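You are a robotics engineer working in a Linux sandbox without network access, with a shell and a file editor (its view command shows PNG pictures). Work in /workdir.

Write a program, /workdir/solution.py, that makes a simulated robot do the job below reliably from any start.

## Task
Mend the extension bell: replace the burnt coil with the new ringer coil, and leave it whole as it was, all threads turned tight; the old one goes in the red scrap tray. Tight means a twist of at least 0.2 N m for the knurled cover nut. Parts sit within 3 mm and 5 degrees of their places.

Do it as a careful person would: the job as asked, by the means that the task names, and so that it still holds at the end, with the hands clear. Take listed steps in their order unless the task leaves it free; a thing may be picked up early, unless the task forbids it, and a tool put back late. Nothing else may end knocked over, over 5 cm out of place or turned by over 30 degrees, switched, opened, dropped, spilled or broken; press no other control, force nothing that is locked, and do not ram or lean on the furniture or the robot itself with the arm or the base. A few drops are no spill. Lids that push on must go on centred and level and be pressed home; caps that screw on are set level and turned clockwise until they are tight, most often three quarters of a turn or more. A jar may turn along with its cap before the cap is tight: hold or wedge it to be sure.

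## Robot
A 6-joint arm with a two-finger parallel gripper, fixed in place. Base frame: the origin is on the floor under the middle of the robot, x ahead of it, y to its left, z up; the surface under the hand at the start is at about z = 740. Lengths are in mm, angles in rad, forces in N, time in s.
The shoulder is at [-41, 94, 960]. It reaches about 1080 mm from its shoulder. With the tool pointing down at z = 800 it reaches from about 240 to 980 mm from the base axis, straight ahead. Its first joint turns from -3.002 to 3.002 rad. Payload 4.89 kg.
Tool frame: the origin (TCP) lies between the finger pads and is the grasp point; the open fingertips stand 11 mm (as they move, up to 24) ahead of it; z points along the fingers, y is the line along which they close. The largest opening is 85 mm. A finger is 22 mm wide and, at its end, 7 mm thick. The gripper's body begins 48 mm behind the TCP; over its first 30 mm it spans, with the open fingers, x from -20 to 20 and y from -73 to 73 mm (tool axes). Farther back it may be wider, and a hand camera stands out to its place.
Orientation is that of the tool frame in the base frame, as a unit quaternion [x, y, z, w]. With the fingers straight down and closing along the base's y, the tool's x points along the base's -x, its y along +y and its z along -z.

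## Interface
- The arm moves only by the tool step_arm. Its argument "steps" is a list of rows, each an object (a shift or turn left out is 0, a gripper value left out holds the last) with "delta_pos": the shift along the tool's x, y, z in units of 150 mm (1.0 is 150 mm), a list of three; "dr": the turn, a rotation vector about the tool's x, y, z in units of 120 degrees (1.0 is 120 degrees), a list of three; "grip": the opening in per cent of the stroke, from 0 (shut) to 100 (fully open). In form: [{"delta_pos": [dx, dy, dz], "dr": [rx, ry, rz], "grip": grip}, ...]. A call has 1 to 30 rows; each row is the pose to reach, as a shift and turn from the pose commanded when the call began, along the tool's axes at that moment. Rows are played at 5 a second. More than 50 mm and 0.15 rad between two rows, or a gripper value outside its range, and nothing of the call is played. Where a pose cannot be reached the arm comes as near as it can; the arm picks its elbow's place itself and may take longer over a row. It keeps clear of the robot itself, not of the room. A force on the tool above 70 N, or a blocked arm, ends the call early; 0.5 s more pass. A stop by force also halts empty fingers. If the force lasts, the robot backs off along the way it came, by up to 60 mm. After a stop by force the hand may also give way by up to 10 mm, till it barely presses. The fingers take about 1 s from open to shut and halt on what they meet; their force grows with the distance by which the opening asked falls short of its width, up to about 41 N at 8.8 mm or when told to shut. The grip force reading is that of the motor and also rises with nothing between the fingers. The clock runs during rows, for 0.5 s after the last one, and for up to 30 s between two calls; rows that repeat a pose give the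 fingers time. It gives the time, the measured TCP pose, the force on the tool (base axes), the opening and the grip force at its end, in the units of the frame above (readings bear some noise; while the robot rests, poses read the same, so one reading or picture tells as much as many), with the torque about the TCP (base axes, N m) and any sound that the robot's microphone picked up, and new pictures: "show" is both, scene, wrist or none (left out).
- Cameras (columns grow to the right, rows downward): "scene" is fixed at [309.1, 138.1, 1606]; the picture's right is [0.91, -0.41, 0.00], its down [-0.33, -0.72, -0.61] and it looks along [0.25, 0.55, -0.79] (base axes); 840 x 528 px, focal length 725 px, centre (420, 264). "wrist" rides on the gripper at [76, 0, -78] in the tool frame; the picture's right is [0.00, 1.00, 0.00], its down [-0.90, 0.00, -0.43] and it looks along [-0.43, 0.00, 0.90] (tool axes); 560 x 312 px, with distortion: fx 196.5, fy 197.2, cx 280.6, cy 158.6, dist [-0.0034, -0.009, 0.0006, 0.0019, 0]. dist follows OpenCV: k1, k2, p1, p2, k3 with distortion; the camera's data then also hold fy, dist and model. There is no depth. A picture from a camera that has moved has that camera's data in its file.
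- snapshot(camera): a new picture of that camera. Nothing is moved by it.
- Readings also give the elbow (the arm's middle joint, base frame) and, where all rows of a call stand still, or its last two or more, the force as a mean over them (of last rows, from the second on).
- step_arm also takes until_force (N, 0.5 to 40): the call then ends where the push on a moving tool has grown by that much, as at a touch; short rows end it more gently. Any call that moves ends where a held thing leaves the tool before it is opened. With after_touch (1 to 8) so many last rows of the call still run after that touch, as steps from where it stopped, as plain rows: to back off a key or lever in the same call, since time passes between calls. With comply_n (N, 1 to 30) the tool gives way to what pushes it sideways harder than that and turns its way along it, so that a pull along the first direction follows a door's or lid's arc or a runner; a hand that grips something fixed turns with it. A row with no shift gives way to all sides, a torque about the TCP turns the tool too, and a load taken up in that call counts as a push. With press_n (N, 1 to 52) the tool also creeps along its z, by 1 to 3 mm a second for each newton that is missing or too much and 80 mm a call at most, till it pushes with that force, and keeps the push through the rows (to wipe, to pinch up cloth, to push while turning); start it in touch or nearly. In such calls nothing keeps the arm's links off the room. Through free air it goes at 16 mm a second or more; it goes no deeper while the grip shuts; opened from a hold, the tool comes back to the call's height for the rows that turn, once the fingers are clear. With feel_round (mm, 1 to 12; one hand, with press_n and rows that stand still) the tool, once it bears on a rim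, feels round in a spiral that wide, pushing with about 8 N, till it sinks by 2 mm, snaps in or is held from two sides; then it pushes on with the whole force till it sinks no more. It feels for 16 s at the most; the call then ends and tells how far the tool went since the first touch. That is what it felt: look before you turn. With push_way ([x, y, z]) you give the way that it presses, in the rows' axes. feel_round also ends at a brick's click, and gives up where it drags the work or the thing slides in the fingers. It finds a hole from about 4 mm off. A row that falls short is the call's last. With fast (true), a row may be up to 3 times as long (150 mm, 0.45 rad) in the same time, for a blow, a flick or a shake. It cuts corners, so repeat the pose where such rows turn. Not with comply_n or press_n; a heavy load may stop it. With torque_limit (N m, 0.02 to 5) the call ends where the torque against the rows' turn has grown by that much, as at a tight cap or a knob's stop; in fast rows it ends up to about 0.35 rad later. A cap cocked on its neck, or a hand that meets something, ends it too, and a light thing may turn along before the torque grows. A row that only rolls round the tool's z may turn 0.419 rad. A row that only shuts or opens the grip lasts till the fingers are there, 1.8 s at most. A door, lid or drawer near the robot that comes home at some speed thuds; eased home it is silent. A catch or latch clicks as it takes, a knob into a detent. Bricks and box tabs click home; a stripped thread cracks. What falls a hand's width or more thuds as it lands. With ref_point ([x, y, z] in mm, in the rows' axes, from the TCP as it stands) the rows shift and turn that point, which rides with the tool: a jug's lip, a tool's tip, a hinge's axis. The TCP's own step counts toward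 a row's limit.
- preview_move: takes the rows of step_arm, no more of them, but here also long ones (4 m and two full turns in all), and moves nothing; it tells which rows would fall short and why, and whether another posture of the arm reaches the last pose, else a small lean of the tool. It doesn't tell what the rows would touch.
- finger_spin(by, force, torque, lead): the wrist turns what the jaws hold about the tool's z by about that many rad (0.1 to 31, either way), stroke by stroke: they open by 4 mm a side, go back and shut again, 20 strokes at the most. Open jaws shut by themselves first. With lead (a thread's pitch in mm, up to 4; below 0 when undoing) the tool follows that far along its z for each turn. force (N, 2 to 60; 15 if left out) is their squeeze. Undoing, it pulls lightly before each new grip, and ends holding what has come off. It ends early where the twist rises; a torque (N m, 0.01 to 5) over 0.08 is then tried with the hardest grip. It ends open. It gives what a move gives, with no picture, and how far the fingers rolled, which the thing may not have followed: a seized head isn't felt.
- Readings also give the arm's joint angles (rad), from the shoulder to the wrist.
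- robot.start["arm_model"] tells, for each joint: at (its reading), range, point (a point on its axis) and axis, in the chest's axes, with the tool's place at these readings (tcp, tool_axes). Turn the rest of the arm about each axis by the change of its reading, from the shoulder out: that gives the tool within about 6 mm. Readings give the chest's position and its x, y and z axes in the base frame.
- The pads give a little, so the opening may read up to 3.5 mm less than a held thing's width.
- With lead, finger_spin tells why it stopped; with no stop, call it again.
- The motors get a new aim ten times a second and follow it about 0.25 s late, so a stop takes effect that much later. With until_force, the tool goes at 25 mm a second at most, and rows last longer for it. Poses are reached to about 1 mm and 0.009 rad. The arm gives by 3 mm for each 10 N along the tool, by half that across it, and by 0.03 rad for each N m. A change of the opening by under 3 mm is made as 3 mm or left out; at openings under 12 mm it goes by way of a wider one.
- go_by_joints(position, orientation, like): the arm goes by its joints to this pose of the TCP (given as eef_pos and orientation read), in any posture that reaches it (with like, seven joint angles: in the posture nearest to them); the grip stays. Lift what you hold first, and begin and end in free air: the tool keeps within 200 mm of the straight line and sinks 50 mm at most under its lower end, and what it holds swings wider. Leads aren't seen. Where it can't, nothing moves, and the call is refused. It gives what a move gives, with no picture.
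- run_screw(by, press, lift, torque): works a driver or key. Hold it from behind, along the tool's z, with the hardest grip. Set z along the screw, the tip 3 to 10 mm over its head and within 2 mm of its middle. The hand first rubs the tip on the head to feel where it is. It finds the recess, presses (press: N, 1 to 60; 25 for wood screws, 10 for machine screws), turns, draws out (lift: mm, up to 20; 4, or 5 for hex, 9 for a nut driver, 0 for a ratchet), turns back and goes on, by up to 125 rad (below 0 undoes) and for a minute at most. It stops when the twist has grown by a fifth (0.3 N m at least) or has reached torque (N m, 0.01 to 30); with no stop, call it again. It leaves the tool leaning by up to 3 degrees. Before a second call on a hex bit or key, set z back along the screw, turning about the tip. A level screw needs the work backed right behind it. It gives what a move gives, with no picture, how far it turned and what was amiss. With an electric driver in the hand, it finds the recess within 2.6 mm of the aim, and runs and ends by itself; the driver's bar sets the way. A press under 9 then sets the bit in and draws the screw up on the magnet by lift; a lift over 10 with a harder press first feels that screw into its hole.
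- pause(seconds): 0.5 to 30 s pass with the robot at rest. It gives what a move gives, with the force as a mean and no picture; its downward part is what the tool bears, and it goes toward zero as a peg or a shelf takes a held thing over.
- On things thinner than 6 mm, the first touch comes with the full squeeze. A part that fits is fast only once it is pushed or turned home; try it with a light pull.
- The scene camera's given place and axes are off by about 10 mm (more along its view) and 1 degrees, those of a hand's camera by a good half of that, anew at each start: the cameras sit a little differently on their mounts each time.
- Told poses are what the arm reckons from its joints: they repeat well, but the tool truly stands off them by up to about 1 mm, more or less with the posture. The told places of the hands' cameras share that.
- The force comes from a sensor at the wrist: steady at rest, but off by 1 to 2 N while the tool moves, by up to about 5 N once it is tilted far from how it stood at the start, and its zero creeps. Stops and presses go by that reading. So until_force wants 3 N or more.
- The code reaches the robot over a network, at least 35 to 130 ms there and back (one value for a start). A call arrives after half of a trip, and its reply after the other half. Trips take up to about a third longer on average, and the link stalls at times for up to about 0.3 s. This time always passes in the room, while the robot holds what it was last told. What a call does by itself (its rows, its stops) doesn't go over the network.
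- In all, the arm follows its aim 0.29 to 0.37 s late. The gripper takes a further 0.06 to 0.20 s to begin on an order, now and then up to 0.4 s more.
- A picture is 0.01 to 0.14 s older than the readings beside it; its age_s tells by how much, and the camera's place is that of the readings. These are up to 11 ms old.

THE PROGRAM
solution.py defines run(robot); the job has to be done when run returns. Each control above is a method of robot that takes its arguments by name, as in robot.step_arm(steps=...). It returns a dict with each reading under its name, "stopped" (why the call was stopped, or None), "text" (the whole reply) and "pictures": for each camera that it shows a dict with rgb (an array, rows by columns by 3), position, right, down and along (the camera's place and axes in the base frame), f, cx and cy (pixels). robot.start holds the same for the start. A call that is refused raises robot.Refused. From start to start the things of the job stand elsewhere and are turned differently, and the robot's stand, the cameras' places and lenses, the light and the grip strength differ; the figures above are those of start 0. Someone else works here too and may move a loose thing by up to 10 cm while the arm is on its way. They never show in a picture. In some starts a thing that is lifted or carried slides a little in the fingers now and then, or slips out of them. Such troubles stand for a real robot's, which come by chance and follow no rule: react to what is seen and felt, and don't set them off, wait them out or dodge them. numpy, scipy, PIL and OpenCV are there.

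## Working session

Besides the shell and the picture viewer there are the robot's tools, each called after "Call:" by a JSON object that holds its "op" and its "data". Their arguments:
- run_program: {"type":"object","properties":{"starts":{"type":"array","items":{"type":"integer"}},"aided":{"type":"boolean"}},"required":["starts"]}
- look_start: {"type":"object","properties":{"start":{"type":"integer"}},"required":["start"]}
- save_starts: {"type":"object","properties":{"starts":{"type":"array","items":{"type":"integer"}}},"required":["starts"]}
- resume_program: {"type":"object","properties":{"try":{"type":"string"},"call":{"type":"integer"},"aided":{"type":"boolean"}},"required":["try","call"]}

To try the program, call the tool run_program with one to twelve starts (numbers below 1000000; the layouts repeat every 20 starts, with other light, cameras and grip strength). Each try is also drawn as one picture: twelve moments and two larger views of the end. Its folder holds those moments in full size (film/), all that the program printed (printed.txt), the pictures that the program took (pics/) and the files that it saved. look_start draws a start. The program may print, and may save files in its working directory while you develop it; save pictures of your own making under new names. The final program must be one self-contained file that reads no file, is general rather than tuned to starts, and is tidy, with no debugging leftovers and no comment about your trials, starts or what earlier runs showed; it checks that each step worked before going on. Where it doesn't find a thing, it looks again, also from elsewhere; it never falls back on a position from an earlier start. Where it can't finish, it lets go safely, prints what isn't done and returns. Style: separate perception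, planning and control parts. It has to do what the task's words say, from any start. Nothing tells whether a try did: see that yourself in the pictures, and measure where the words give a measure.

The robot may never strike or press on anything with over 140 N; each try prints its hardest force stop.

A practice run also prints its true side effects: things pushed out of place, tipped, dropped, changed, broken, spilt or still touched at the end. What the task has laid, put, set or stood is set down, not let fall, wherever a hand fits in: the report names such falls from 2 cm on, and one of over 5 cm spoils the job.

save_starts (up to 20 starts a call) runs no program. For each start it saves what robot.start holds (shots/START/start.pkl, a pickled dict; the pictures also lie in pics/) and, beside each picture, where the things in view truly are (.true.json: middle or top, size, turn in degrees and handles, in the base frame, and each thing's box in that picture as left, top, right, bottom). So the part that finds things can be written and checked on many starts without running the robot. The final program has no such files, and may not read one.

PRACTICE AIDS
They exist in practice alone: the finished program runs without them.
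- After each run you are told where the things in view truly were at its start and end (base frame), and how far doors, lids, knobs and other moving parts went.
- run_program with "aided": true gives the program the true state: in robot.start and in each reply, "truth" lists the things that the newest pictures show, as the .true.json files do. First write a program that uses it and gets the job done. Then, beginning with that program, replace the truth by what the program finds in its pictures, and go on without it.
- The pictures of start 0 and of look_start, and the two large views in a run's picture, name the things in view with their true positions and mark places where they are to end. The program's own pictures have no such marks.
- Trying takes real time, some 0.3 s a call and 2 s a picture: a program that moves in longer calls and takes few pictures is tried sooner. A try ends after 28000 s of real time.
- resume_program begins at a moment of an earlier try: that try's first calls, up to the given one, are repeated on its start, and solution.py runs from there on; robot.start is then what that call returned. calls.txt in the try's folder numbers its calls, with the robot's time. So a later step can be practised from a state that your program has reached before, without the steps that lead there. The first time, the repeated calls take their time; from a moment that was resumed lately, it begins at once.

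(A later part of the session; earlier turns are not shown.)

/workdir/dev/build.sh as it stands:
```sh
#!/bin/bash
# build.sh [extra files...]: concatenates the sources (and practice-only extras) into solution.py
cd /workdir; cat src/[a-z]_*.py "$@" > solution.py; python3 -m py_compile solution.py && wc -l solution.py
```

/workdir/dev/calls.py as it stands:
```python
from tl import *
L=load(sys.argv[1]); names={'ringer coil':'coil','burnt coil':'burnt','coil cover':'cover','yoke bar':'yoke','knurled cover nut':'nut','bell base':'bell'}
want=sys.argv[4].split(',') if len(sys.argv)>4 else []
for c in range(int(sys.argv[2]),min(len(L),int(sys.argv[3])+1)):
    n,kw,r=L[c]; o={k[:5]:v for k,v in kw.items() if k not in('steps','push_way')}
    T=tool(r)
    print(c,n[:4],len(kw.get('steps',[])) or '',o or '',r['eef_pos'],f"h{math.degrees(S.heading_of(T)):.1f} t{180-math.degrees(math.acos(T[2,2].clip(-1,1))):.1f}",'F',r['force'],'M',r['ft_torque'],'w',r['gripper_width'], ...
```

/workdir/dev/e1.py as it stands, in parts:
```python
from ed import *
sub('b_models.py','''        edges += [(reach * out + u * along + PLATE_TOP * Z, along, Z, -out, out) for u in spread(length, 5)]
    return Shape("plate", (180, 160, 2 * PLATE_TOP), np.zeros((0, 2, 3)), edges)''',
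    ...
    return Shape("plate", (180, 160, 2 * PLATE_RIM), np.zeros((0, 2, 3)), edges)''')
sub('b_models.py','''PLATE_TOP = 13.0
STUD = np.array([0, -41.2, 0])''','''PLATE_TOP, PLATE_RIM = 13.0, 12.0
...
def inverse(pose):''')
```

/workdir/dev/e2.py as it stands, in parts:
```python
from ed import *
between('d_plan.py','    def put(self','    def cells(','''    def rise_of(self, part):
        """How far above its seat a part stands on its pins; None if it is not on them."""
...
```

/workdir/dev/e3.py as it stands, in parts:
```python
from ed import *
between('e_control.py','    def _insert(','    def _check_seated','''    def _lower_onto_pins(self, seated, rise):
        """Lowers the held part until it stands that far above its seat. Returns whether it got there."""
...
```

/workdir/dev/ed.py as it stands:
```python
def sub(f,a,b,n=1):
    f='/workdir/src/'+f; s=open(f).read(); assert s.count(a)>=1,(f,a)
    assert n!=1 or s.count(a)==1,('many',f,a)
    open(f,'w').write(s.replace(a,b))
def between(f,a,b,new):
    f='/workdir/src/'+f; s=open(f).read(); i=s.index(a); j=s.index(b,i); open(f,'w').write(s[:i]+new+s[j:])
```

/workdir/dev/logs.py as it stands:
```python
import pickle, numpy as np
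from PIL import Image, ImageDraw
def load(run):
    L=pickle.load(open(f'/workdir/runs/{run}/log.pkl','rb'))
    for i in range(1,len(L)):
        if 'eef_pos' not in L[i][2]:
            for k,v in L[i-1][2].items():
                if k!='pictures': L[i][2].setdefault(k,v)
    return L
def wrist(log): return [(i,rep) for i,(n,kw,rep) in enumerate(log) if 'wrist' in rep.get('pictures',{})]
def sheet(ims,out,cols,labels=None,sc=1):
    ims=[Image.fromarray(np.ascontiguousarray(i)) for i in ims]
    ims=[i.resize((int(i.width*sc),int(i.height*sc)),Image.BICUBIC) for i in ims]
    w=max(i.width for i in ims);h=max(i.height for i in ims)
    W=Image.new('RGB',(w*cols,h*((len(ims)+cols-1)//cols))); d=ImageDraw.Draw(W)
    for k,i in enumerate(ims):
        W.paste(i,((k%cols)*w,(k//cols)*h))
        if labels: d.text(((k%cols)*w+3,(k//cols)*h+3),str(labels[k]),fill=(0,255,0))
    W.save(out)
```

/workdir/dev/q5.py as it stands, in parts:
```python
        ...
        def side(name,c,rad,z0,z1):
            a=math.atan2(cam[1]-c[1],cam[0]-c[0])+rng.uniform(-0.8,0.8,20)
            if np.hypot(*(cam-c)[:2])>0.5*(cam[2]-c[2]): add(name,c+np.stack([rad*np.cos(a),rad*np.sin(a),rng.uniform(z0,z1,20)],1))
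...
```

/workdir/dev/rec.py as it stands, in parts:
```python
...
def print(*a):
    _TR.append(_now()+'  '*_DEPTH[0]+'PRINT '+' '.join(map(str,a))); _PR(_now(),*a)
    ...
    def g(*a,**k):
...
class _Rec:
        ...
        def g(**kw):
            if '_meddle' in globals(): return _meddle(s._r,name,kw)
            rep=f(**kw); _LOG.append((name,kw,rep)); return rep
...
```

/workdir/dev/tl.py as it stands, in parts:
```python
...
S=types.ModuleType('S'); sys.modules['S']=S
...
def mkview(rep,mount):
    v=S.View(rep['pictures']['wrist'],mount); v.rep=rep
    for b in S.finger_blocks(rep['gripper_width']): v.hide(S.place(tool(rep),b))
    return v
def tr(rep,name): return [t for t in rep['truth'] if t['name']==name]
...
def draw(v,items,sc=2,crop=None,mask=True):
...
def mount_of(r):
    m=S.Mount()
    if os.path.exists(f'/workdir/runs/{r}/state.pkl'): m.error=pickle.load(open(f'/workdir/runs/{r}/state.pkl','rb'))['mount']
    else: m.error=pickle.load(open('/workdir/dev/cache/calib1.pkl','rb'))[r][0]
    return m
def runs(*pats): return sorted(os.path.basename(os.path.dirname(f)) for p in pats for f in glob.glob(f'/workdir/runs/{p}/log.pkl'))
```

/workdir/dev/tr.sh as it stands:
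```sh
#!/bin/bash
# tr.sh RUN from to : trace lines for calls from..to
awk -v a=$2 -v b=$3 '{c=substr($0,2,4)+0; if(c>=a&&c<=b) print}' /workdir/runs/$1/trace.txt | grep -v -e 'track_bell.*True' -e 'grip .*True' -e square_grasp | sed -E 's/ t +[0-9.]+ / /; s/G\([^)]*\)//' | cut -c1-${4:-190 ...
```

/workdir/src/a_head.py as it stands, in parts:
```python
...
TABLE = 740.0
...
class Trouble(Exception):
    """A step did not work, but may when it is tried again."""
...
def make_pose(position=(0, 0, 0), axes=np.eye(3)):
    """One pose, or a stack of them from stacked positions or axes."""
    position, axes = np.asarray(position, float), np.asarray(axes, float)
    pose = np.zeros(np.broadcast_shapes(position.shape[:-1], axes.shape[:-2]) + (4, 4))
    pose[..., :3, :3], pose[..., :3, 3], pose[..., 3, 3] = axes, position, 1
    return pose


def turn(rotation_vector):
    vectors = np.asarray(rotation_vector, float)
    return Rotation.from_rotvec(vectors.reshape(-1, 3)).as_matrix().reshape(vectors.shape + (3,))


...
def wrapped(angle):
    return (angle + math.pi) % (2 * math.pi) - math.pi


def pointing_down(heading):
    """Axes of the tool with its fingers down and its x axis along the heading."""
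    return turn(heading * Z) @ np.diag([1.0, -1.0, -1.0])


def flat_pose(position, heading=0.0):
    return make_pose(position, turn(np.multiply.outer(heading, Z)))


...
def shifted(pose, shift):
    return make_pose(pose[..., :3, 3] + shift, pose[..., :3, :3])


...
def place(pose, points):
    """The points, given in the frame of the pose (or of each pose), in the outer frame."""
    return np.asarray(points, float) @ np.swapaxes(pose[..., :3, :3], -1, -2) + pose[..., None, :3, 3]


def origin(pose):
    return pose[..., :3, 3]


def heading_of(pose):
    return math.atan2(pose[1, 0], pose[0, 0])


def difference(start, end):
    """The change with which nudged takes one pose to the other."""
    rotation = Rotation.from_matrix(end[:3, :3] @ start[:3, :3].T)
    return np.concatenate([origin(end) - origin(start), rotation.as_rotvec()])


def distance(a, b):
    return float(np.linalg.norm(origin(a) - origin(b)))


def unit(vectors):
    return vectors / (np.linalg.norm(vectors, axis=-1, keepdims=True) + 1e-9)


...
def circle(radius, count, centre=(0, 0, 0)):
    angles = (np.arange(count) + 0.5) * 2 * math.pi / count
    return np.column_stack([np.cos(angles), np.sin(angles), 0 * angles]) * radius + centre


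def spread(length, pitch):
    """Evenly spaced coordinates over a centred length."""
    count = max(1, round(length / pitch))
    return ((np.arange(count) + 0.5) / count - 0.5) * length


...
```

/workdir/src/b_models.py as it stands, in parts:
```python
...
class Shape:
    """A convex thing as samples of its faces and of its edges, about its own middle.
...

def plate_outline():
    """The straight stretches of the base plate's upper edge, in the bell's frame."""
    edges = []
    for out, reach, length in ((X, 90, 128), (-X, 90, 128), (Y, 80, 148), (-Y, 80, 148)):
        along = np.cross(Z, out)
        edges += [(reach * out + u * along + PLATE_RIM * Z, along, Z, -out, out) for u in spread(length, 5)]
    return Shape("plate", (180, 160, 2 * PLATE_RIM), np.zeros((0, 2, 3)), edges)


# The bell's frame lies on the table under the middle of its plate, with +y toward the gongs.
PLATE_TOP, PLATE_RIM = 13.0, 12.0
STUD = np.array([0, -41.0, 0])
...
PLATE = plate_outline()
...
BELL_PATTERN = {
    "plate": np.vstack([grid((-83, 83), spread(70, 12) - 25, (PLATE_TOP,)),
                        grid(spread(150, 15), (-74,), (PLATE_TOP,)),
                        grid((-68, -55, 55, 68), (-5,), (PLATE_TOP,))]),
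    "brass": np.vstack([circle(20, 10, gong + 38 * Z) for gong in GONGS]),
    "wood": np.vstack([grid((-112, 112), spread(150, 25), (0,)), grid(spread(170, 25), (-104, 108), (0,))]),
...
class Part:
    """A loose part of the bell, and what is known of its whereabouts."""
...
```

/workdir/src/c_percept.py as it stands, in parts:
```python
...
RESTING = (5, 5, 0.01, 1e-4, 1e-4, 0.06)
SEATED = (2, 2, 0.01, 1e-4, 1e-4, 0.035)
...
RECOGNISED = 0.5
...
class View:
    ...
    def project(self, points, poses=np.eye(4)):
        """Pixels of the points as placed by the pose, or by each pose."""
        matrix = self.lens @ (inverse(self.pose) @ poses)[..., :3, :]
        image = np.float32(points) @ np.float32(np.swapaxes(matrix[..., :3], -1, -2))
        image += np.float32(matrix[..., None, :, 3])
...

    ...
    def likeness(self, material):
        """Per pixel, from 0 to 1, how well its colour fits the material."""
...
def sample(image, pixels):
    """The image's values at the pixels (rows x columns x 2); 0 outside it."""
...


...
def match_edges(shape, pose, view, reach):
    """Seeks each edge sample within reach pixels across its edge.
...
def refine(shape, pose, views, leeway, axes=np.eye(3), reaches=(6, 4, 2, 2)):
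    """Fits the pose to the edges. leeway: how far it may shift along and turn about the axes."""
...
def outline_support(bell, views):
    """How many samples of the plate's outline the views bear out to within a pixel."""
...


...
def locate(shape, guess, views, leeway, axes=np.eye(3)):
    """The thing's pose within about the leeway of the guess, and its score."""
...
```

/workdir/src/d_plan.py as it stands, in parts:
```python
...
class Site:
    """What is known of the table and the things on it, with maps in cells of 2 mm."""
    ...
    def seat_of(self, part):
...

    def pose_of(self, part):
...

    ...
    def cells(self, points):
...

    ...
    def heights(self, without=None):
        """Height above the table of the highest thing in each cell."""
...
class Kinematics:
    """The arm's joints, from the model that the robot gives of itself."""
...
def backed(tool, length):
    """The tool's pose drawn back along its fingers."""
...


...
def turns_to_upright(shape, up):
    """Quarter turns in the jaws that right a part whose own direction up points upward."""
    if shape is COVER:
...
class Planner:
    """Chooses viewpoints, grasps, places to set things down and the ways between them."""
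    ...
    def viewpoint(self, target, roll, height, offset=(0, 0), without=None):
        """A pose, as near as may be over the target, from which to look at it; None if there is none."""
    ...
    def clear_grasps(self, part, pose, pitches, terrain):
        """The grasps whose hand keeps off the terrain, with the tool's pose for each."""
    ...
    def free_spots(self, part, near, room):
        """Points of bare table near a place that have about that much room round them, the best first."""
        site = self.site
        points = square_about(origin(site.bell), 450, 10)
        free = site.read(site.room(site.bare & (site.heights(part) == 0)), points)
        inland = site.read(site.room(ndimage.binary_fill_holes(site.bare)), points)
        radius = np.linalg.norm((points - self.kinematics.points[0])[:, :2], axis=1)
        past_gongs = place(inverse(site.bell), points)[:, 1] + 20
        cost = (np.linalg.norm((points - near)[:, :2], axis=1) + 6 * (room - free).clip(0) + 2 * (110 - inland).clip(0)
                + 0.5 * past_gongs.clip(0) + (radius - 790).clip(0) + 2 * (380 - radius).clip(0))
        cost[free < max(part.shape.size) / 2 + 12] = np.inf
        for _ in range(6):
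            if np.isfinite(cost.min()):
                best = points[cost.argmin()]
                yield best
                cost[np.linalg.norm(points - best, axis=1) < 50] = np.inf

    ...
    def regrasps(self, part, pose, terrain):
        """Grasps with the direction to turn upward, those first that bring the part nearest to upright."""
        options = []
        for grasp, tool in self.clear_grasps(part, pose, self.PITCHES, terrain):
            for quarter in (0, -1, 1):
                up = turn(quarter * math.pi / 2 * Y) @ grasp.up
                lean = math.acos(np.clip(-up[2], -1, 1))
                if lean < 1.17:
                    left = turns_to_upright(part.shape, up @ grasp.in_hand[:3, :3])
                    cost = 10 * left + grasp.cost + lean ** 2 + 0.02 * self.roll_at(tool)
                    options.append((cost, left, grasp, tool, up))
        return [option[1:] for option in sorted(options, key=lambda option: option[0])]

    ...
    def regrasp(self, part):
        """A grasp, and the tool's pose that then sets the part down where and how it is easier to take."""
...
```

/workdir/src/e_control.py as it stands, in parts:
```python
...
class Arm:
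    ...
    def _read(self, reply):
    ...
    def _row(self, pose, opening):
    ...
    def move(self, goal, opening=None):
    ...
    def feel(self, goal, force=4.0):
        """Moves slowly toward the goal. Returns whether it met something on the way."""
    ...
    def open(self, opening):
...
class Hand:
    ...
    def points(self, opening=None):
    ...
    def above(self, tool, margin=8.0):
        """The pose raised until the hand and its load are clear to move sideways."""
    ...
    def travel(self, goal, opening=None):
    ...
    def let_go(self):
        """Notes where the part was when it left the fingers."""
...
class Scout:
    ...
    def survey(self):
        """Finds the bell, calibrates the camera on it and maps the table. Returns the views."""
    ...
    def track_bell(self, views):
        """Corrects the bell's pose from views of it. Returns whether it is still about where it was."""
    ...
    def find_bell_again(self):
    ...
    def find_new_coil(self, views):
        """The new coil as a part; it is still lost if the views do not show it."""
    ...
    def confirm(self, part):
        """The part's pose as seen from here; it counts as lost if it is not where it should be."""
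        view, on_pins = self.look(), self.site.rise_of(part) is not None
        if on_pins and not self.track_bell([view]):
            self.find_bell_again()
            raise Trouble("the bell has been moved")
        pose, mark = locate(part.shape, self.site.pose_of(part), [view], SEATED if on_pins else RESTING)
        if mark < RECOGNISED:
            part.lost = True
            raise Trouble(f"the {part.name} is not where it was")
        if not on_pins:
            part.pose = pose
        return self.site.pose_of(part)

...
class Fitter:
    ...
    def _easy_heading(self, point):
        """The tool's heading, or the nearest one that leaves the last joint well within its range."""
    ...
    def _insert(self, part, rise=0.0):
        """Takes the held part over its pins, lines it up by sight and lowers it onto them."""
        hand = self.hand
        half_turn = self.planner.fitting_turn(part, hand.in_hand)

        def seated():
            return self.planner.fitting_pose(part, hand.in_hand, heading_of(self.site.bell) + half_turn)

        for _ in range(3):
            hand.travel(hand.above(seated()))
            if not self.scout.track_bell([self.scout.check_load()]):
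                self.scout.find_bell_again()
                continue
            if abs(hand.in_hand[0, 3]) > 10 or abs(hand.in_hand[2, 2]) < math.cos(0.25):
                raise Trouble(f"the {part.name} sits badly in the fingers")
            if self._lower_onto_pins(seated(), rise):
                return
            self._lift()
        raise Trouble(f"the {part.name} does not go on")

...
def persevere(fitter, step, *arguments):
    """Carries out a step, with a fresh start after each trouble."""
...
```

View /workdir/pics/v.png

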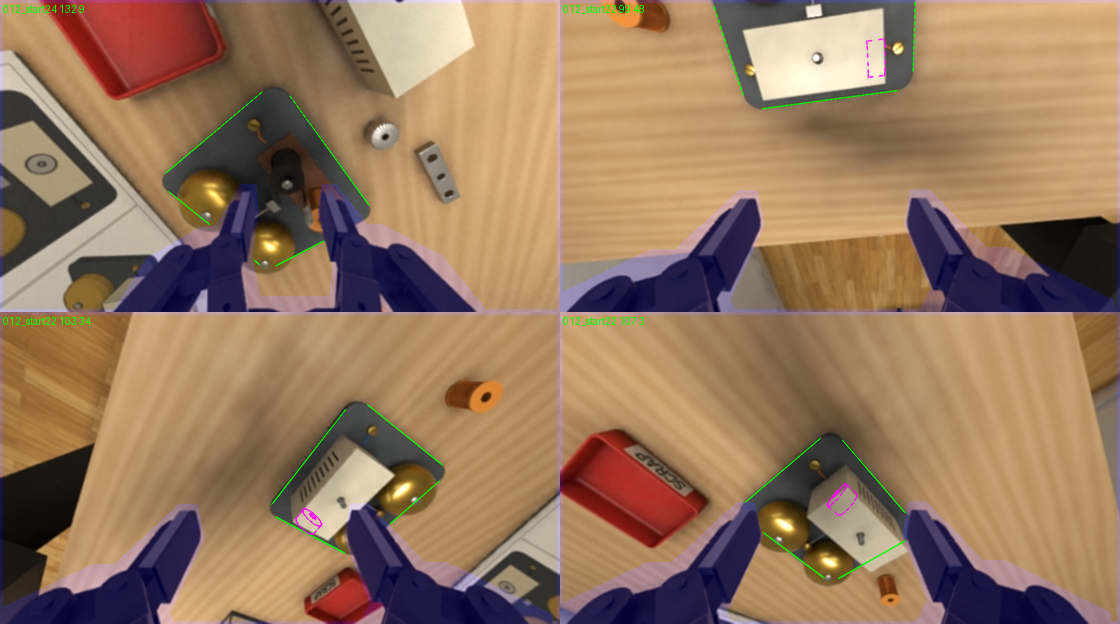

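```bash
cd /workdir/dev && cat > st.py <<'E'
"""rebuilds site/planner of a run"""
from tl import *
def world(r):
    L=load(r); st=pickle.load(open(f'/workdir/runs/{r}/state.pkl','rb'))
    site=S.Site(); site.bell=st['bell']; site.tray=st['tray']; site.foreign=st['foreign'].astype(np.float32); site.bare=st['bare']; site.corner=st['corner']
    kin=S.Kinematics(L[0][2]); return L,st,site,S.Planner(site,kin)
def mapim(site,pts=()):
    h=site.heights(); im=np.zeros(h.shape+(3,),np.uint8); im[site.bare]=(200,170,120); im[h>0]=np.stack([60+h.clip(0,190),40+0*h,200-h.clip(0,190)],-1)[h>0]
    for p in pts: cv2.circle(im,tuple(int(x) for x in site.cells(np.array(p))),5,(0,255,0),-1)
    return np.ascontiguousarray(im[::-1][100:600,100:600])
E
python3 - <<'E'
from st import *
L,st,site,P=world('012_start24'); v=mkview(L[132][2],mount_of('012_start24'))
for nm,pts in (('plate',S.BELL_PATTERN['plate']),('wood',S.BELL_PATTERN['wood'])):
    px=v.project(pts,st['bell'])[None]; c=S.sample(v.colour,px)[0]; ok=S.sample(v.clear,px)[0]>.9
    print(nm,np.percentile(c[ok],[10,50,90],axis=0).round(2).tolist(),np.percentile(S.sample(v.likeness(nm),px)[0][ok],[10,50,90]))
lg=np.log(v.rgb+4); print('ref',(np.dstack([lg[...,0]-lg[...,1],lg[...,2]-lg[...,1],lg[...,1]])-v.colour)[0,0])
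ims=[]
L,st,site,P=world('012_start22'); ims.append(mapim(site,list(P.free_spots(site.nut,np.array([447,512,840]),45))))
L,st,site,P=world('012_start30')
site.nut.pose=S.make_pose([545,549,748]); site.cover.pose=S.flat_pose([514,640,764.5],math.radians(-106)); site.yoke.pose=S.flat_pose([494,480,744.5],math.radians(-106))
coil=S.Part('new coil',S.COIL,S.STUD+32*S.Z,20,S.make_pose([705,704,756])); site.parts.append(coil)
sp=list(P.free_spots(coil,np.array([705,704,756.]),115)); print(np.array(sp)[:,:2].tolist(),P.kinematics.points[0]); ims.append(mapim(site,sp))
sheet(ims,'/workdir/pics/v.png',2,['22','30'])
E
```

```text
plate [[-0.25, 0.33, -1.04], [-0.23, 0.34, -0.85], [-0.22, 0.35, -0.68]] [1. 1. 1.]
wood [[-0.01, -0.06, -0.48], [0.02, -0.0, -0.16], [0.03, 0.03, 0.0]] [0.96 1.   1.  ]
ref [ 0.22 -0.34  4.92]
[[674.6685581337154, 739.4048489498393], [634.6685581337154, 769.4048489498393], [594.6685581337154, 799.4048489498393], [674.6685581337154, 799.4048489498393], [544.6685581337154, 809.4048489498393], [704.6685581337154, 699.4048489498393]] [ 59.9   0.2 959.9]
```

View /workdir/pics/v.png

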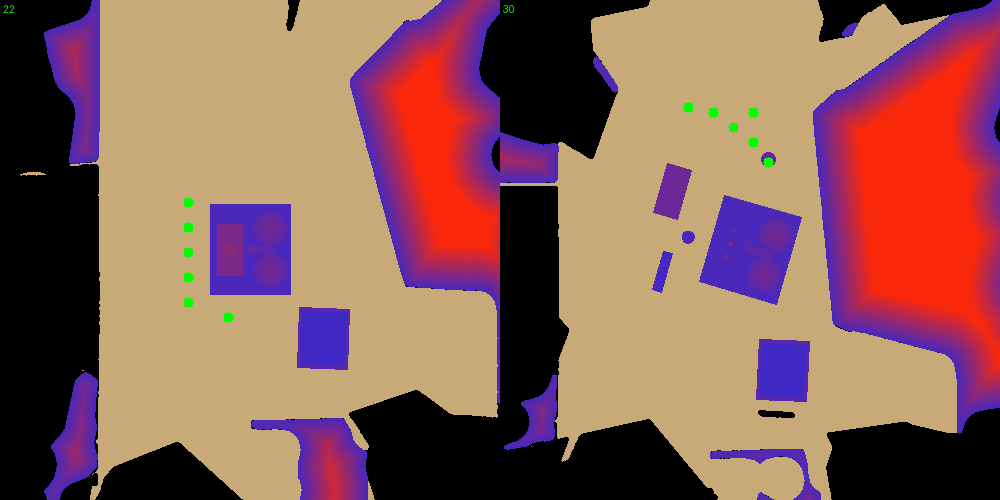

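```bash
cd /workdir/dev && python3 - <<'E'
from st import *
L,st,site,P=world('012_start24'); v=mkview(L[132][2],mount_of('012_start24')); B=st['bell']
print(B[:3,3],math.degrees(S.heading_of(B)),S.difference(np.eye(4),st['mount']))
for reach in(2,4):
    p,f,n,w=S.match_edges(S.PLATE,B,v,reach); e=((v.project(p)-f)*n).sum(1); print(len(p),w.sum(),np.round(e,1)[::2],np.round(w,2)[::2])
b=S.refine(S.PLATE,B,[v],np.array([2,2,1e-3,1e-5,1e-5,.015]),reaches=(7,4,2,2)); print(S.difference(B,b),S.outline_support(b,[v]))
im=draw(v,[(S.PLATE,B,(0,255,0))],3)[200:800,450:1150]; cv2.imwrite('/workdir/pics/v.png',im[...,::-1])
E
```

```text
[714.65 484.92 740.  ] -74.82722527156415 [ -4.02  -5.13 -11.29  -0.01  -0.     0.01]
10 9.298367 [-0.1 -0.2 -0.1 -0.1 -0.5] [0.94 1.   1.   0.94 0.98]
10 9.298367 [-0.1 -0.2 -0.1 -0.1 -0.5] [0.94 1.   1.   0.94 0.98]
[ 0.49  0.48  0.    0.    0.   -0.  ] 9
```

View /workdir/pics/v.png

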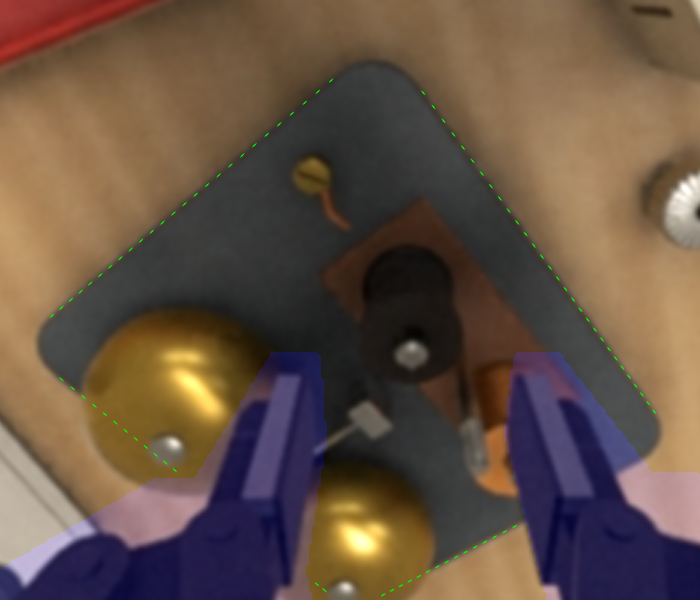

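```bash
cd /workdir/dev && cat > t14.py <<'E'
from tl import *
def lower(z,inset=0):
    e=[]
    for out,reach,length in((S.X,90,128),(-S.X,90,128),(S.Y,80,148),(-S.Y,80,148)):
        along=np.cross(S.Z,out)
        e+=[((reach-inset)*out+u*along+z*S.Z,along,out,S.Z,-S.Z) for u in S.spread(length,5)]
    return np.array(e,float)
top=S.PLATE.edges.copy(); rows=[]
for r in runs('011*','012*')[::2]:
    L=load(r); m=mount_of(r); st=pickle.load(open(f'/workdir/runs/{r}/state.pkl','rb'))
    for i,rep in wrist(L)[2:11]:
        v=mkview(rep,m); S.PLATE.edges=top
        B=S.refine(S.PLATE,st['bell'],[v],np.array([1,1,1e-3,1e-5,1e-5,.01]),reaches=(4,2,2))
        S.PLATE.edges=lower(0); p,f,n,w=S.match_edges(S.PLATE,B,v,4)
        if len(p)<8: continue
        e=((f-v.project(p))*n).sum(1); eye=S.origin(v.pose)
        q=S.place(S.inverse(B),p); side=np.where(abs(q[:,0])>89,0,1); out=np.where(side[:,None]==0,np.sign(q[:,:1])*S.X,np.sign(q[:,1:2])*S.Y)@B[:3,:3].T
        pxmm=((v.project(p+out)-v.project(p))*n).sum(1); cos=(S.unit(eye-p)*out).sum(1)
        rows+=[(c,a/b,ww) for c,a,b,ww in zip(cos,e,pxmm,w)]
R=np.array(rows)
for lo,hi in((0.05,.1),(.1,.2),(.2,.3),(.3,.45),(.45,.7)):
    s=R[(R[:,0]>=lo)&(R[:,0]<hi)]; print(lo,hi,len(s),np.percentile(s[:,1],[10,25,50,75,90]) if len(s) else '',s[:,2].mean() if len(s) else '')
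E
python3 t14.py
python3 - <<'E'
import sys; sys.path.insert(0,'/workdir/dev')
from tl import *
for r in runs('009*','01*'):
    L=load(r)
    for i,(n,kw,rep) in enumerate(L):
        if 'left the tool' in (rep.get('stopped') or ''):
            w=L[i-1][2]['gripper_width']; nm={25:'knurled cover nut',26:'knurled cover nut',50:'coil cover',18:'yoke bar'}.get(round(w))
            nxt=next(x[2] for x in L[i:] if x[0]=='snapshot'); p=np.array(rep['eef_pos'])
            ts=[t for t in nxt['truth'] if 'centre' in t and (t['name']==nm or nm is None and 'coil' in t['name'] and 'cover' not in t['name'] and abs(t['centre'][2]-772)>1.5)]
            print(r,i,w,'from',np.round(L[i-1][2]['eef_pos']),'stop',np.round(p),[(t['name'][:6],t['centre'],t['tilt']) for t in ts])
E
```

```text
009_start2 131 27.9 from [448. 485. 858.] stop [521. 427. 833.] [('ringer', [504.0, 668.0, 756.0], 0), ('burnt ', [474.0, 426.0, 769.0], 0)]
010_start11 127 18.0 from [ 360. -434.  848.] stop [ 260. -369.  794.] [('yoke b', [262.0, -390.0, 757.0], 83)]
010_start4 132 27.9 from [681. 448. 792.] stop [681. 448. 837.] [('ringer', [653.0, 706.0, 756.0], 0)]
010_start4 154 27.9 from [681. 447. 857.] stop [715. 340. 811.] [('ringer', [653.0, 706.0, 756.0], 0), ('burnt ', [773.0, 363.0, 754.0], 90)]
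011_start3 120 18.0 from [690. 564. 848.] stop [628. 586. 822.] [('yoke b', [631.0, 562.0, 744.0], 180)]
011_start3 196 27.5 from [576. 746. 783.] stop [609. 689. 804.] [('ringer', [597.0, 712.0, 756.0], 0), ('burnt ', [735.0, 284.0, 760.0], 0)]
011_start3 232 18.0 from [497. 627. 774.] stop [620. 586. 823.] [('yoke b', [582.0, 619.0, 744.0], 0)]
012_start22 96 26.0 from [446. 512. 849.] stop [368. 508. 824.] [('knurle', [-621.0, 347.0, 13.0], 90)]
012_start29 179 50.0 from [400. 594. 797.] stop [490. 612. 868.] [('coil c', [442.0, 603.0, 764.0], 0)]Traceback (most recent call last):
  File "/workdir/dev/t14.py", line 22, in <module>
    s=R[(R[:,0]>=lo)&(R[:,0]<hi)]; print(lo,hi,len(s),np.percentile(s[:,1],[10,25,50,75,90]) if len(s) else '',s[:,2].mean() if len(s) else '')
         ~^^^^^
IndexError: too many indices for array: array is 1-dimensional, but 2 were indexed
```

```bash
cd /workdir/dev && sed -i 's/for i,rep in wrist(L)\[2:11\]:/for i,rep in wrist(L)[2:]:/; s/^        B=S.refine(S.PLATE,st\[.bell.\],\[v\],np.array(\[1,1,1e-3,1e-5,1e-5,.01\]),reaches=(4,2,2))/        B=S.refine(S.PLATE,st["bell"],[v],np.array([.5,.5,1e-3,1e-5,1e-5,.005]),reaches=(4,2,2))/' t14.py && python3 t14.py
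```

```text
0.05 0.1 247 [-0.71 -0.35 -0.08  0.15  0.38] 0.6832201455225829
0.1 0.2 577 [-2.   -1.5  -0.92 -0.41 -0.18] 0.6763446249029046
0.2 0.3 131 [-4.99 -2.73 -1.69 -1.22 -0.49] 0.4314573281480156
0.3 0.45 36 [-4.93 -3.57 -3.18 -1.32 -1.06] 0.3195744204438395
0.45 0.7 11 [-6.05 -5.28 -3.7  -2.82 -2.44] 0.37968155707825313
```

```bash
cd /workdir/dev && sed -i 's/lower(0)/lower(float(sys.argv[1]))/; s/runs(.011\*.,.012\*.)\[::2\]/runs("011*","012*")[::3]/' t14.py && (python3 t14.py 5 > /tmp/a & python3 t14.py 7 > /tmp/b; wait; cat /tmp/a /tmp/b)
```

```text
0.05 0.1 211 [-0.36 -0.23  0.24  0.59  0.74] 0.785903738873406
0.1 0.2 805 [-0.77 -0.38 -0.01  0.39  0.69] 0.6864474048294266
0.2 0.3 98 [-3.81 -3.36 -2.31 -0.86  0.27] 0.39000609642540923
0.3 0.45 86 [-3.22 -2.3  -1.48  0.6   0.76] 0.37395610296448994
0.45 0.7 7 [-0.84  0.07  1.14  1.38  1.82] 0.15069465339183807
0.05 0.1 203 [-0.24  0.01  0.41  0.71  0.95] 0.7996145344793503
0.1 0.2 796 [-0.36 -0.01  0.32  0.71  0.99] 0.6901551610532792
0.2 0.3 98 [-2.92 -2.48 -1.31 -0.42  0.98] 0.41321774621551133
0.3 0.45 97 [-2.4  -1.49 -0.96  1.31  1.47] 0.39036683734391153
0.45 0.7 13 [-2.32 -2.22 -2.06  2.25  2.43] 0.14940587087319449
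```

```bash
cd /workdir/dev && cat > e4.py <<'E'
from ed import *
between('b_models.py','def plate_outline','# The bell\'s frame','''def plate_outline():
    """The straight stretches of the base plate's upper and lower edges, in the bell's frame."""
    edges = []
    for out, reach, length in ((X, 90, 128), (-X, 90, 128), (Y, 80, 148), (-Y, 80, 148)):
        along = np.cross(Z, out)
        for point in reach * out + np.outer(spread(length, 5), along):
            edges += [(point + 12 * Z, along, Z, -out, out), (point + 5 * Z, along, out, Z, -Z)]
    return Shape("plate", (180, 160, 24), np.zeros((0, 2, 3)), edges)


''')
sub('b_models.py','PLATE_TOP, PLATE_RIM = 13.0, 12.0','PLATE_TOP = 13.0')
sub('e_control.py','''        if on_pins and not self.track_bell([view]):
            self.find_bell_again()
            raise Trouble("the bell has been moved")
        pose, mark = locate(part.shape, self.site.pose_of(part), [view], SEATED if on_pins else RESTING)
        if mark < RECOGNISED:
''','''        if on_pins:
            self.track_bell([view])
        pose, mark = locate(part.shape, self.site.pose_of(part), [view], SEATED if on_pins else RESTING)
        if mark < RECOGNISED or on_pins and distance(pose, self.site.pose_of(part)) > 3.5:
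''')
sub('e_control.py','''                self.scout.find_bell_again()
                continue
            if abs(''','''                self.scout.find_bell_again()
                hand.travel(hand.above(seated()))
            if abs(''')
sub('d_plan.py','''+ (radius - 790).clip(0) + 2 * (380 - radius).clip(0))''','''+ 4 * (radius - 790).clip(0) + 2 * (380 - radius).clip(0))''')
sub('d_plan.py','''        options = []
        for grasp, tool in self.clear_grasps(part, pose, self.PITCHES, terrain):
            for quarter in (0, -1, 1):
                up = turn(quarter * math.pi / 2 * Y) @ grasp.up
                lean = math.acos(np.clip(-up[2], -1, 1))
                if lean < 1.17:
                    left = turns_to_upright(part.shape, up @ grasp.in_hand[:3, :3])
''','''        options, now = [], turns_to_upright(part.shape, pose[2, :3])
        for grasp, tool in self.clear_grasps(part, pose, self.PITCHES, terrain):
            for quarter in (0, -1, 1):
                up = turn(quarter * math.pi / 2 * Y) @ grasp.up
                lean = math.acos(np.clip(-up[2], -1, 1))
                left = turns_to_upright(part.shape, up @ grasp.in_hand[:3, :3])
                if lean < 1.17 and left <= now:
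''')
E
python3 e4.py; python3 - <<'E'
from st import *
L,st,site,P=world('012_start30')
site.nut.pose=S.make_pose([545,549,748]); site.cover.pose=S.flat_pose([514,640,764.5],math.radians(-106)); site.yoke.pose=S.flat_pose([494,480,744.5],math.radians(-106))
coil=S.Part('new coil',S.COIL,S.STUD+32*S.Z,20,S.make_pose([705,704,756])); site.parts.append(coil)
print(np.array(list(P.free_spots(coil,np.array([705,704,756.]),115)))[:,:2].round().tolist())
t=time.time(); g,goal,up=P.regrasp(coil); print(time.time()-t,g.cost,goal[:3,3],up)
E
cat > drop.py <<'E'

# ---- practice only: drops the nut along its way to see how it lands ----
def mend(site, scout, fitter):
    import random
    arm, hand, nut = fitter.arm, fitter.hand, site.nut
    views = persevere(fitter, scout.survey)
    persevere(fitter, scout.find_tray, views)
    scout.find_new_coil(views); site.survey(views)
    rnd = random.Random(int(origin(site.bell)[0] * 1000)); res = []
    for k in range(14):
        persevere(fitter, fitter.take, nut)
        way = rnd.choice(['front', 'end']); low = rnd.choice([0, 1])
        d = rnd.uniform(22, 62) if way == 'front' else rnd.uniform(48, 105)
        dirn = site.bell[:3, :3] @ (-Y if way == 'front' else X * rnd.choice([-1, 1]))
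        edge = 25 if way == 'front' else 51
        def at(s):
            h = 82 if not low else 65 if s < edge + 17 else 16 if s < (39 if way == 'front' else 90) + 17 else 5
            p = origin(site.seat_of(nut)) + s * dirn; p[2] = TABLE + h + 8
            return make_pose(p - pointing_down(hd) @ origin(hand.in_hand), pointing_down(hd))
        hd = fitter._easy_heading(origin(site.bell))
        if low:
            hand.travel(hand.above(shifted(at(d), 0 * Z))); 
            hd = math.atan2(dirn[1], dirn[0]); hd += math.pi * (abs(wrapped(hd - fitter._easy_heading(origin(site.bell)))) > math.pi / 2)
            hand.travel(hand.above(at(d))); arm.feel(at(d)); hand.let_go(); arm.open(33)
        else:
            hand.travel(at(d - 60)); arm.held_width = None
            rows = [arm._row(at(d - 60 + 22 * i), 45 if i >= 2 else None) for i in range(1, 6)]
            arm._read(arm.robot.step_arm(steps=rows)); arm.aim = arm.pose; hand.let_go()
        arm.robot.pause(seconds=4); arm.move(backed(arm.aim, 60))
        hand.travel(fitter.planner.viewpoint(origin(arm.aim), 0.0, 230), 85)
        t = [t for t in arm.robot.snapshot(camera='wrist')['truth'] if t['name'] == 'knurled cover nut']
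        if t:
            q = np.array(t[0]['centre']) - origin(site.seat_of(nut))
            res.append(f"{way[0]}{'LH'[1-low]}{d:.0f}:{q@dirn:.0f},{q@np.cross(Z,dirn):.0f},{q[2]+70:.0f}/{t[0]['tilt']}")
        else:
            res.append(f"{way[0]}{'LH'[1-low]}{d:.0f}:gone")
        open('drops.txt', 'w').write(' '.join(res) + '\n')
        if not t or t[0]['centre'][2] < 700: break
        if t[0]['tilt'] in (0, 180): nut.pose = make_pose(t[0]['centre'])
        else: nut.lost = True; nut.pose = make_pose(t[0]['centre'])
    yield
E
./build.sh dev/drop.py dev/rec.py
```

```text
[[565.0, 339.0], [515.0, 329.0], [565.0, 289.0], [395.0, 539.0], [465.0, 329.0], [415.0, 339.0]]
1.419931173324585 0.04386490844928604 [561.65 337.09 774.95] [-0.21  0.   -0.98]
1870 solution.py
```

Call:
{"op": "run_program", "data": {"starts": [41,45,47,49], "aided": true}}

```text
start 41: the program ran to its end; ended at 714 s after 377 calls; force stops 0; side effects: none; picture: runs/013_start41/film.png
truly, at the start (base frame, mm): bell base middle [467.0, 508.0, 777.0], turned -125.0 degrees; ringer coil middle [727.0, 458.0, 756.0], turned 26.0 degrees; coil cover middle [434.0, 532.0, 777.0], turned -125.0 degrees; knurled cover nut middle [434.0, 532.0, 810.0], turned -125.0 degrees; red scrap tray top [685.0, 335.0, 744.0], turned -93.0 degrees; case cover middle [635.0, 70.0, 778.0], turned -88.0 degrees; scrap tray middle [685.0, 335.0, 752.0], turned -93.0 degrees
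truly, at the end (base frame, mm): bell base middle [468.0, 508.0, 777.0], turned -125.0 degrees; ringer coil middle [727.0, 458.0, 756.0], turned 26.0 degrees; yoke bar middle [434.0, 532.0, 792.0], turned -125.0 degrees; coil cover middle [434.0, 532.0, 777.0], turned -125.0 degrees; knurled cover nut middle [533.0, 592.0, 753.0], turned 129.0 degrees; scrap tray middle [685.0, 335.0, 752.0], turned -93.0 degrees; bell leaflet middle [891.0, 521.0, 873.0], turned -87.0 degrees
c 144 t 252.2  Trouble: the cover nut is not where it was.
c 164 t 290.4  Trouble: the cover nut has been moved.
c 191 t 347.4  Trouble: the cover nut is not where it was.
c 206 t 381.1  Trouble: the cover nut is not where it was.
c 275 t 521.6  Trouble: the cover nut has been moved.
c 295 t 557.1  Trouble: the cover nut has been moved.
Traceback (most recent call last):
  File "solution.py", line 1865, in run
    try: _run(_Rec(robot))
         ~~~~^^^^^^^^^^^^^
  File "solution.py", line 1754, in run
    for _ in mend(site, scout, fitter):
             ~~~~^^^^^^^^^^^^^^^^^^^^^
  File "solution.py", line 1784, in mend
    hand.travel(hand.above(shifted(at(d), 0 * Z)));
    ~~~~~~~~~~~^^^^^^^^^^^^^^^^^^^^^^^^^^^^^^^^^^^
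  File "solution.py", line 1233, in travel
    arm.play(list(poses[1:]) + [poses[-1]], opening)
    ~~~~~~~~^^^^^^^^^^^^^^^^^^^^^^^^^^^^^^^^^^^^^^^^
  File "solution.py", line 1160, in play
    raise Slipped("it slipped out of the fingers")
<run_path>.Slipped: it slipped out of the fingers

start 45: the program ran to its end; ended at 429 s after 248 calls; force stops 0; side effects: none; picture: runs/013_start45/film.png
truly, at the start (base frame, mm): bell base middle [657.0, 481.0, 777.0], turned -122.0 degrees; ringer coil middle [656.0, 662.0, 756.0], turned 29.0 degrees; coil cover middle [623.0, 503.0, 777.0], turned -122.0 degrees; knurled cover nut middle [623.0, 503.0, 810.0], turned -122.0 degrees; red scrap tray top [685.0, 235.0, 744.0], turned -93.0 degrees
truly, at the end (base frame, mm): bell base middle [657.0, 481.0, 777.0], turned -122.0 degrees; ringer coil middle [656.0, 662.0, 756.0], turned 29.0 degrees; coil cover middle [622.0, 503.0, 777.0], turned -122.0 degrees; knurled cover nut middle [561.0, 527.0, 753.0], turned 70.0 degrees; red scrap tray top [685.0, 235.0, 744.0], turned -93.0 degrees; bell leaflet middle [905.0, 507.0, 873.0], turned -88.0 degrees; scrap tray middle [685.0, 235.0, 752.0], turned -93.0 degrees
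c 145 t 244.1  Trouble: the cover nut has been moved.
c 240 t 414.2  Trouble: there is no way to take the cover nut where it lies.
c 241 t 416.3  Trouble: there is no way to take the cover nut where it lies.
c 242 t 417.7  Trouble: there is no way to take the cover nut where it lies.
c 243 t 419.1  Trouble: there is no way to take the cover nut where it lies.
c 244 t 420.6  Trouble: there is no way to take the cover nut where it lies.
c 245 t 422.0  Trouble: there is no way to take the cover nut where it lies.
c 246 t 423.4  Trouble: there is no way to take the cover nut where it lies.
c 247 t 424.8  Trouble: there is no way to take the cover nut where it lies.
c 247 t 424.8  Stopped: a step failed time after time. Not done: find the things, take off the nut, take off the cover, take off the yoke, scrap the burnt coil, fit the new coil, fit the yoke, fit the cover, screw the nut tight.

start 47: the program ran to its end; ended at 275 s after 163 calls; force stops 0; side effects: none; picture: runs/013_start47/film.png
truly, at the start (base frame, mm): bell base middle [456.0, 727.0, 777.0], turned -86.0 degrees; ringer coil middle [575.0, 641.0, 756.0], turned -93.0 degrees; coil cover middle [415.0, 724.0, 777.0], turned -86.0 degrees; knurled cover nut middle [415.0, 724.0, 810.0], turned -86.0 degrees; red scrap tray top [635.0, 435.0, 744.0], turned -93.0 degrees
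truly, at the end (base frame, mm): bell base middle [456.0, 727.0, 777.0], turned -86.0 degrees; ringer coil middle [575.0, 641.0, 756.0], turned -93.0 degrees; coil cover middle [415.0, 724.0, 777.0], turned -86.0 degrees; knurled cover nut middle [410.0, 827.0, 754.0], turned -156.0 degrees; red scrap tray top [635.0, 435.0, 744.0], turned -93.0 degrees; bell leaflet middle [767.0, 745.0, 873.0], turned -80.0 degrees
c 155 t 260.0  Trouble: there is no way to take the cover nut where it lies.
c 156 t 262.2  Trouble: there is no way to take the cover nut where it lies.
c 157 t 264.2  Trouble: there is no way to take the cover nut where it lies.
c 158 t 266.1  Trouble: there is no way to take the cover nut where it lies.
c 159 t 267.9  Trouble: there is no way to take the cover nut where it lies.
c 160 t 269.4  Trouble: the arm did not get there.
c 161 t 270.3  Trouble: the arm did not get there.
c 162 t 271.2  Trouble: the arm did not get there.
c 162 t 271.2  Stopped: a step failed time after time. Not done: find the things, take off the nut, take off the cover, take off the yoke, scrap the burnt coil, fit the new coil, fit the yoke, fit the cover, screw the nut tight.

start 49: the program ran to its end; ended at 171 s after 99 calls; force stops 0; side effects: none; picture: runs/013_start49/film.png
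truly, at the start (base frame, mm): bell base middle [586.0, 609.0, 777.0], turned -113.0 degrees; ringer coil middle [572.0, 460.0, 756.0], turned -11.0 degrees; coil cover middle [548.0, 625.0, 777.0], turned -113.0 degrees; knurled cover nut middle [548.0, 625.0, 810.0], turned -113.0 degrees; red scrap tray top [635.0, 335.0, 744.0], turned -93.0 degrees; scrap tray middle [635.0, 335.0, 752.0], turned -93.0 degrees
truly, at the end (base frame, mm): bell base middle [586.0, 609.0, 777.0], turned -113.0 degrees; ringer coil middle [572.0, 460.0, 756.0], turned -11.0 degrees; coil cover middle [548.0, 625.0, 777.0], turned -113.0 degrees; knurled cover nut middle [563.0, 661.0, 810.0], turned 99.0 degrees; red scrap tray top [635.0, 335.0, 744.0], turned -93.0 degrees; bell leaflet middle [865.0, 545.0, 873.0], turned -96.0 degrees; scrap tray middle [635.0, 335.0, 752.0], turned -93.0 degrees
Traceback (most recent call last):
  File "solution.py", line 1865, in run
    try: _run(_Rec(robot))
         ~~~~^^^^^^^^^^^^^
  File "solution.py", line 1754, in run
    for _ in mend(site, scout, fitter):
             ~~~~^^^^^^^^^^^^^^^^^^^^^
  File "solution.py", line 1791, in mend
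    arm.robot.pause(seconds=4); arm.move(backed(arm.aim, 60))
                                ~~~~~~~~^^^^^^^^^^^^^^^^^^^^^
  File "solution.py", line 1173, in move
    self.play(self._line(goal, 25) + [goal], opening)
    ~~~~~~~~~^^^^^^^^^^^^^^^^^^^^^^^^^^^^^^^^^^^^^^^^
  File "solution.py", line 1164, in play
    raise Trouble("the arm did not get there")
<run_path>.Trouble: the arm did not get there
```

```bash
cd /workdir && cat runs/013*/drops.txt
```

```text
fH52:56,-1,8/0 fL61:61,3,8/0 fH40:19,-3,75/93 fH42:52,2,11/26 eL83:123,1,8/180 fL54:51,-0,8/180 eH50:19,-0,70/180
eH58:186,-20,8/180 eH57:13,1,76/138 eH50:46,-1,70/0 fL34:75,-0,8/180 eH58:15,-2,70/180 fL31:63,14,13/90
fH42:22,1,70/0 fH53:9,13,70/0 fH60:82,13,8/0 eL56:104,-1,14/145
```

```bash
cd /workdir/dev && bash tr.sh 013_start45 226 241 170 | grep -v locate | head -12; bash tr.sh 013_start47 140 156 170 | grep -v locate| head -12; grep -B3 PRINT ../runs/013_start41/trace.txt | sed -E 's/ t +[0-9.]+ / /; s/G\([^)]*\)//' | cut -c1-170 | head -32; python3 calls.py 013_start49 94 99 nut | cut -c1-200
```

```text
c 228 take  cover nut !! Trouble there is no way to take the cover nut where it lies
c 228   hunt  cover nut
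c 234     seek steel25 (v230,v232,v234) -> (<609.3 459.6 796.3 h131.6 t109.6>,0.57)
c 240     seek steel25 (v236,v238,v240) -> (<624.6 482.2 755.6 h147.9 t62.6>,0.52)
c 240     settled steel25 <624.6 482.2 755.6 h147.9 t62.6> (v236,v238,v240) 802.00 -> <624.6 482.2 755.6 h147.9 t62.6>
c 240     right_way_up steel25 <624.6 482.2 755.6 h147.9 t62.6> (v236,v238,v240,v230,v232,v234) -> <624.6 482.2 755.6 h147.9 t62.6>
c 240   regrasp  cover nut !! Trouble there is no way to take the cover nut where it lies
c 240 PRINT Trouble: there is no way to take the cover nut where it lies.
c 240 recover 
c 241 take  cover nut !! Trouble there is no way to take the cover nut where it lies
c 241   regrasp  cover nut !! Trouble there is no way to take the cover nut where it lies
c 241 PRINT Trouble: there is no way to take the cover nut where it lies.
c 143 take  cover nut !! Trouble there is no way to take the cover nut where it lies
c 143   hunt  cover nut
c 149     seek steel25 (v145,v147,v149) -> (<412.4 824.8 749.1 h12.1 t6.6>,0.53)
c 155     seek steel25 (v151,v153,v155) -> (<414.8 822.6 747.9 h2.9 t40.7>,0.55)
c 155     settled steel25 <414.8 822.6 747.9 h2.9 t40.7> (v151,v153,v155) 740.00 -> <414.8 822.6 747.9 h2.9 t40.7>
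c 155     right_way_up steel25 <414.8 822.6 747.9 h2.9 t40.7> (v151,v153,v155,v145,v147,v149) -> <414.8 822.6 747.9 h2.9 t40.7>
c 155   regrasp  cover nut !! Trouble there is no way to take the cover nut where it lies
c 155 PRINT Trouble: there is no way to take the cover nut where it lies.
c 155 recover 
c 156 take  cover nut !! Trouble there is no way to take the cover nut where it lies
c 156   regrasp  cover nut !! Trouble there is no way to take the cover nut where it lies
c 156 PRINT Trouble: there is no way to take the cover nut where it lies.
c 142   _pick  cover nut  !! Trouble the cover nut is not where it was
c 143     confirm  cover nut !! Trouble the cover nut is not where it was
c 144       locate steel25 <424.9 545.8 821.1 h-5.5 t16.7> (v144) -> (<417.3 541.2 821.1 h-5.8 t16.7>,0.50)
c 144 PRINT Trouble: the cover nut is not where it was.
--
c 159       locate steel25 <426.8 531.1 802.8 h3.6 t25.3> (v159) -> (<421.9 546.8 802.8 h3.9 t25.3>,0.58)
c 160     feel  <418.9 543.7 828.7 h-120.6 t177.5> 5 -> False
c 162     locate steel25 <421.9 546.8 802.8 h3.9 t25.3> (v162) -> (<426.6 549.6 802.8 h4.0 t25.3>,0.60)
c 164 PRINT Trouble: the cover nut has been moved.
--
c 189   _pick  cover nut  !! Trouble the cover nut is not where it was
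c 190     confirm  cover nut !! Trouble the cover nut is not where it was
c 191       locate steel25 <428.0 535.1 814.9 h-48.9 t90.0> (v191) -> (<426.4 542.6 814.9 h-40.4 t90.0>,0.43)
c 191 PRINT Trouble: the cover nut is not where it was.
--
c 204   _pick  cover nut  !! Trouble the cover nut is not where it was
c 205     confirm  cover nut !! Trouble the cover nut is not where it was
c 206       locate steel25 <426.9 527.9 814.9 h-24.2 t90.0> (v206) -> (<422.3 521.5 814.9 h-22.5 t90.0>,0.36)
c 206 PRINT Trouble: the cover nut is not where it was.
--
c 270       locate steel25 <391.6 561.2 751.6 h66.8 t30.9> (v270) -> (<401.5 556.3 751.6 h65.9 t30.9>,0.63)
c 271     feel  <393.1 563.1 769.6 h152.2 t149.1> 5 -> False
c 273     locate steel25 <401.5 556.3 751.6 h65.9 t30.9> (v273) -> (<391.1 561.2 751.6 h65.7 t30.9>,0.71)
c 275 PRINT Trouble: the cover nut has been moved.
--
c 290       locate steel25 <391.2 561.5 751.5 h-3.4 t26.6> (v290) -> (<400.1 559.1 751.5 h-3.7 t26.6>,0.66)
c 291     feel  <392.9 565.2 770.3 h168.4 t153.4> 5 -> False
c 293     locate steel25 <400.1 559.1 751.5 h-3.7 t26.6> (v293) -> (<391.3 561.8 751.5 h-3.7 t26.6>,0.70)
c 295 PRINT Trouble: the cover nut has been moved.
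94 step 2  [546.8, 624.4, 837.8] h25.7 t0.1 F [0.1, -0.3, -0.2] M [0.05, -0.01, -0.03] w 26.0   
95 step 4 {'until': 12} [546.6, 624.4, 848.3] h25.7 t0.2 F [-0.1, -0.5, 0.0] M [0.05, -0.02, -0.03] w 26.0   
96 step 11  [556.0, 645.5, 848.3] h-44.7 t0.1 F [0.3, 0.0, 0.2] M [0.0, 0.03, 0.0] w 26.0   
97 step 5  [596.4, 743.9, 848.9] h-44.7 t0.3 F [-0.3, -0.3, -0.2] M [0.03, -0.05, -0.02] w 44.8   
98 paus  {'secon': 4} [596.4, 743.5, 848.8] h-44.7 t0.3 F [-0.5, -0.2, 0.0] M [0.01, -0.09, -0.02] w 44.8   
99 step 4  [594.8, 741.9, 868.0] h-44.7 t0.5 F [0.0, 0.0, 0.1] M [0.02, 0.01, -0.01] w 44.8   
```

```bash
cd /workdir/dev && cat > crops.py <<'E'
"""crops.py NAME run:c1,c2 ... : crops round the true place of a thing"""
from tl import *
NM={'nut':'knurled cover nut','cover':'coil cover','yoke':'yoke bar','burnt':'burnt coil','coil':'ringer coil'}
nm=NM[sys.argv[1]]; ims=[];lab=[]; size=64 if sys.argv[1]=='nut' else 130 if sys.argv[1] in('cover','yoke') else 90
for a in sys.argv[2:]:
    r,cs=a.split(':'); L=load(r); m=mount_of(r)
    for c in map(int,cs.split(',')):
        v=mkview(L[c][2],m); t=tr(L[c][2],nm)
        if not t: continue
        t=t[-1]; p=v.project(np.array([t['centre']]))[0]
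        im=cv2.getRectSubPix(v.rgb.clip(0,255).astype(np.uint8),(size,size),(float(p[0]),float(p[1])))
        ims.append(cv2.resize(im,(210,210),interpolation=cv2.INTER_CUBIC)); lab.append(f"{r[-2:]} {c} t{t['tilt']}")
sheet(ims,'/workdir/pics/v.png',6,lab); print(t)
E
python3 crops.py nut 013_start45:230,232,234,236,238,240 013_start47:145,147,149,151,153,155 013_start41:138,140,142,144,159,162,266,268,270,273,290,293
```

```text
Traceback (most recent call last):
  File "/workdir/dev/crops.py", line 8, in <module>
    v=mkview(L[c][2],m); t=tr(L[c][2],nm)
  File "/workdir/dev/tl.py", line 11, in mkview
    v=S.View(rep['pictures']['wrist'],mount); v.rep=rep
             ~~~~~~~~~~~~~~~^^^^^^^^^
KeyError: 'wrist'
```

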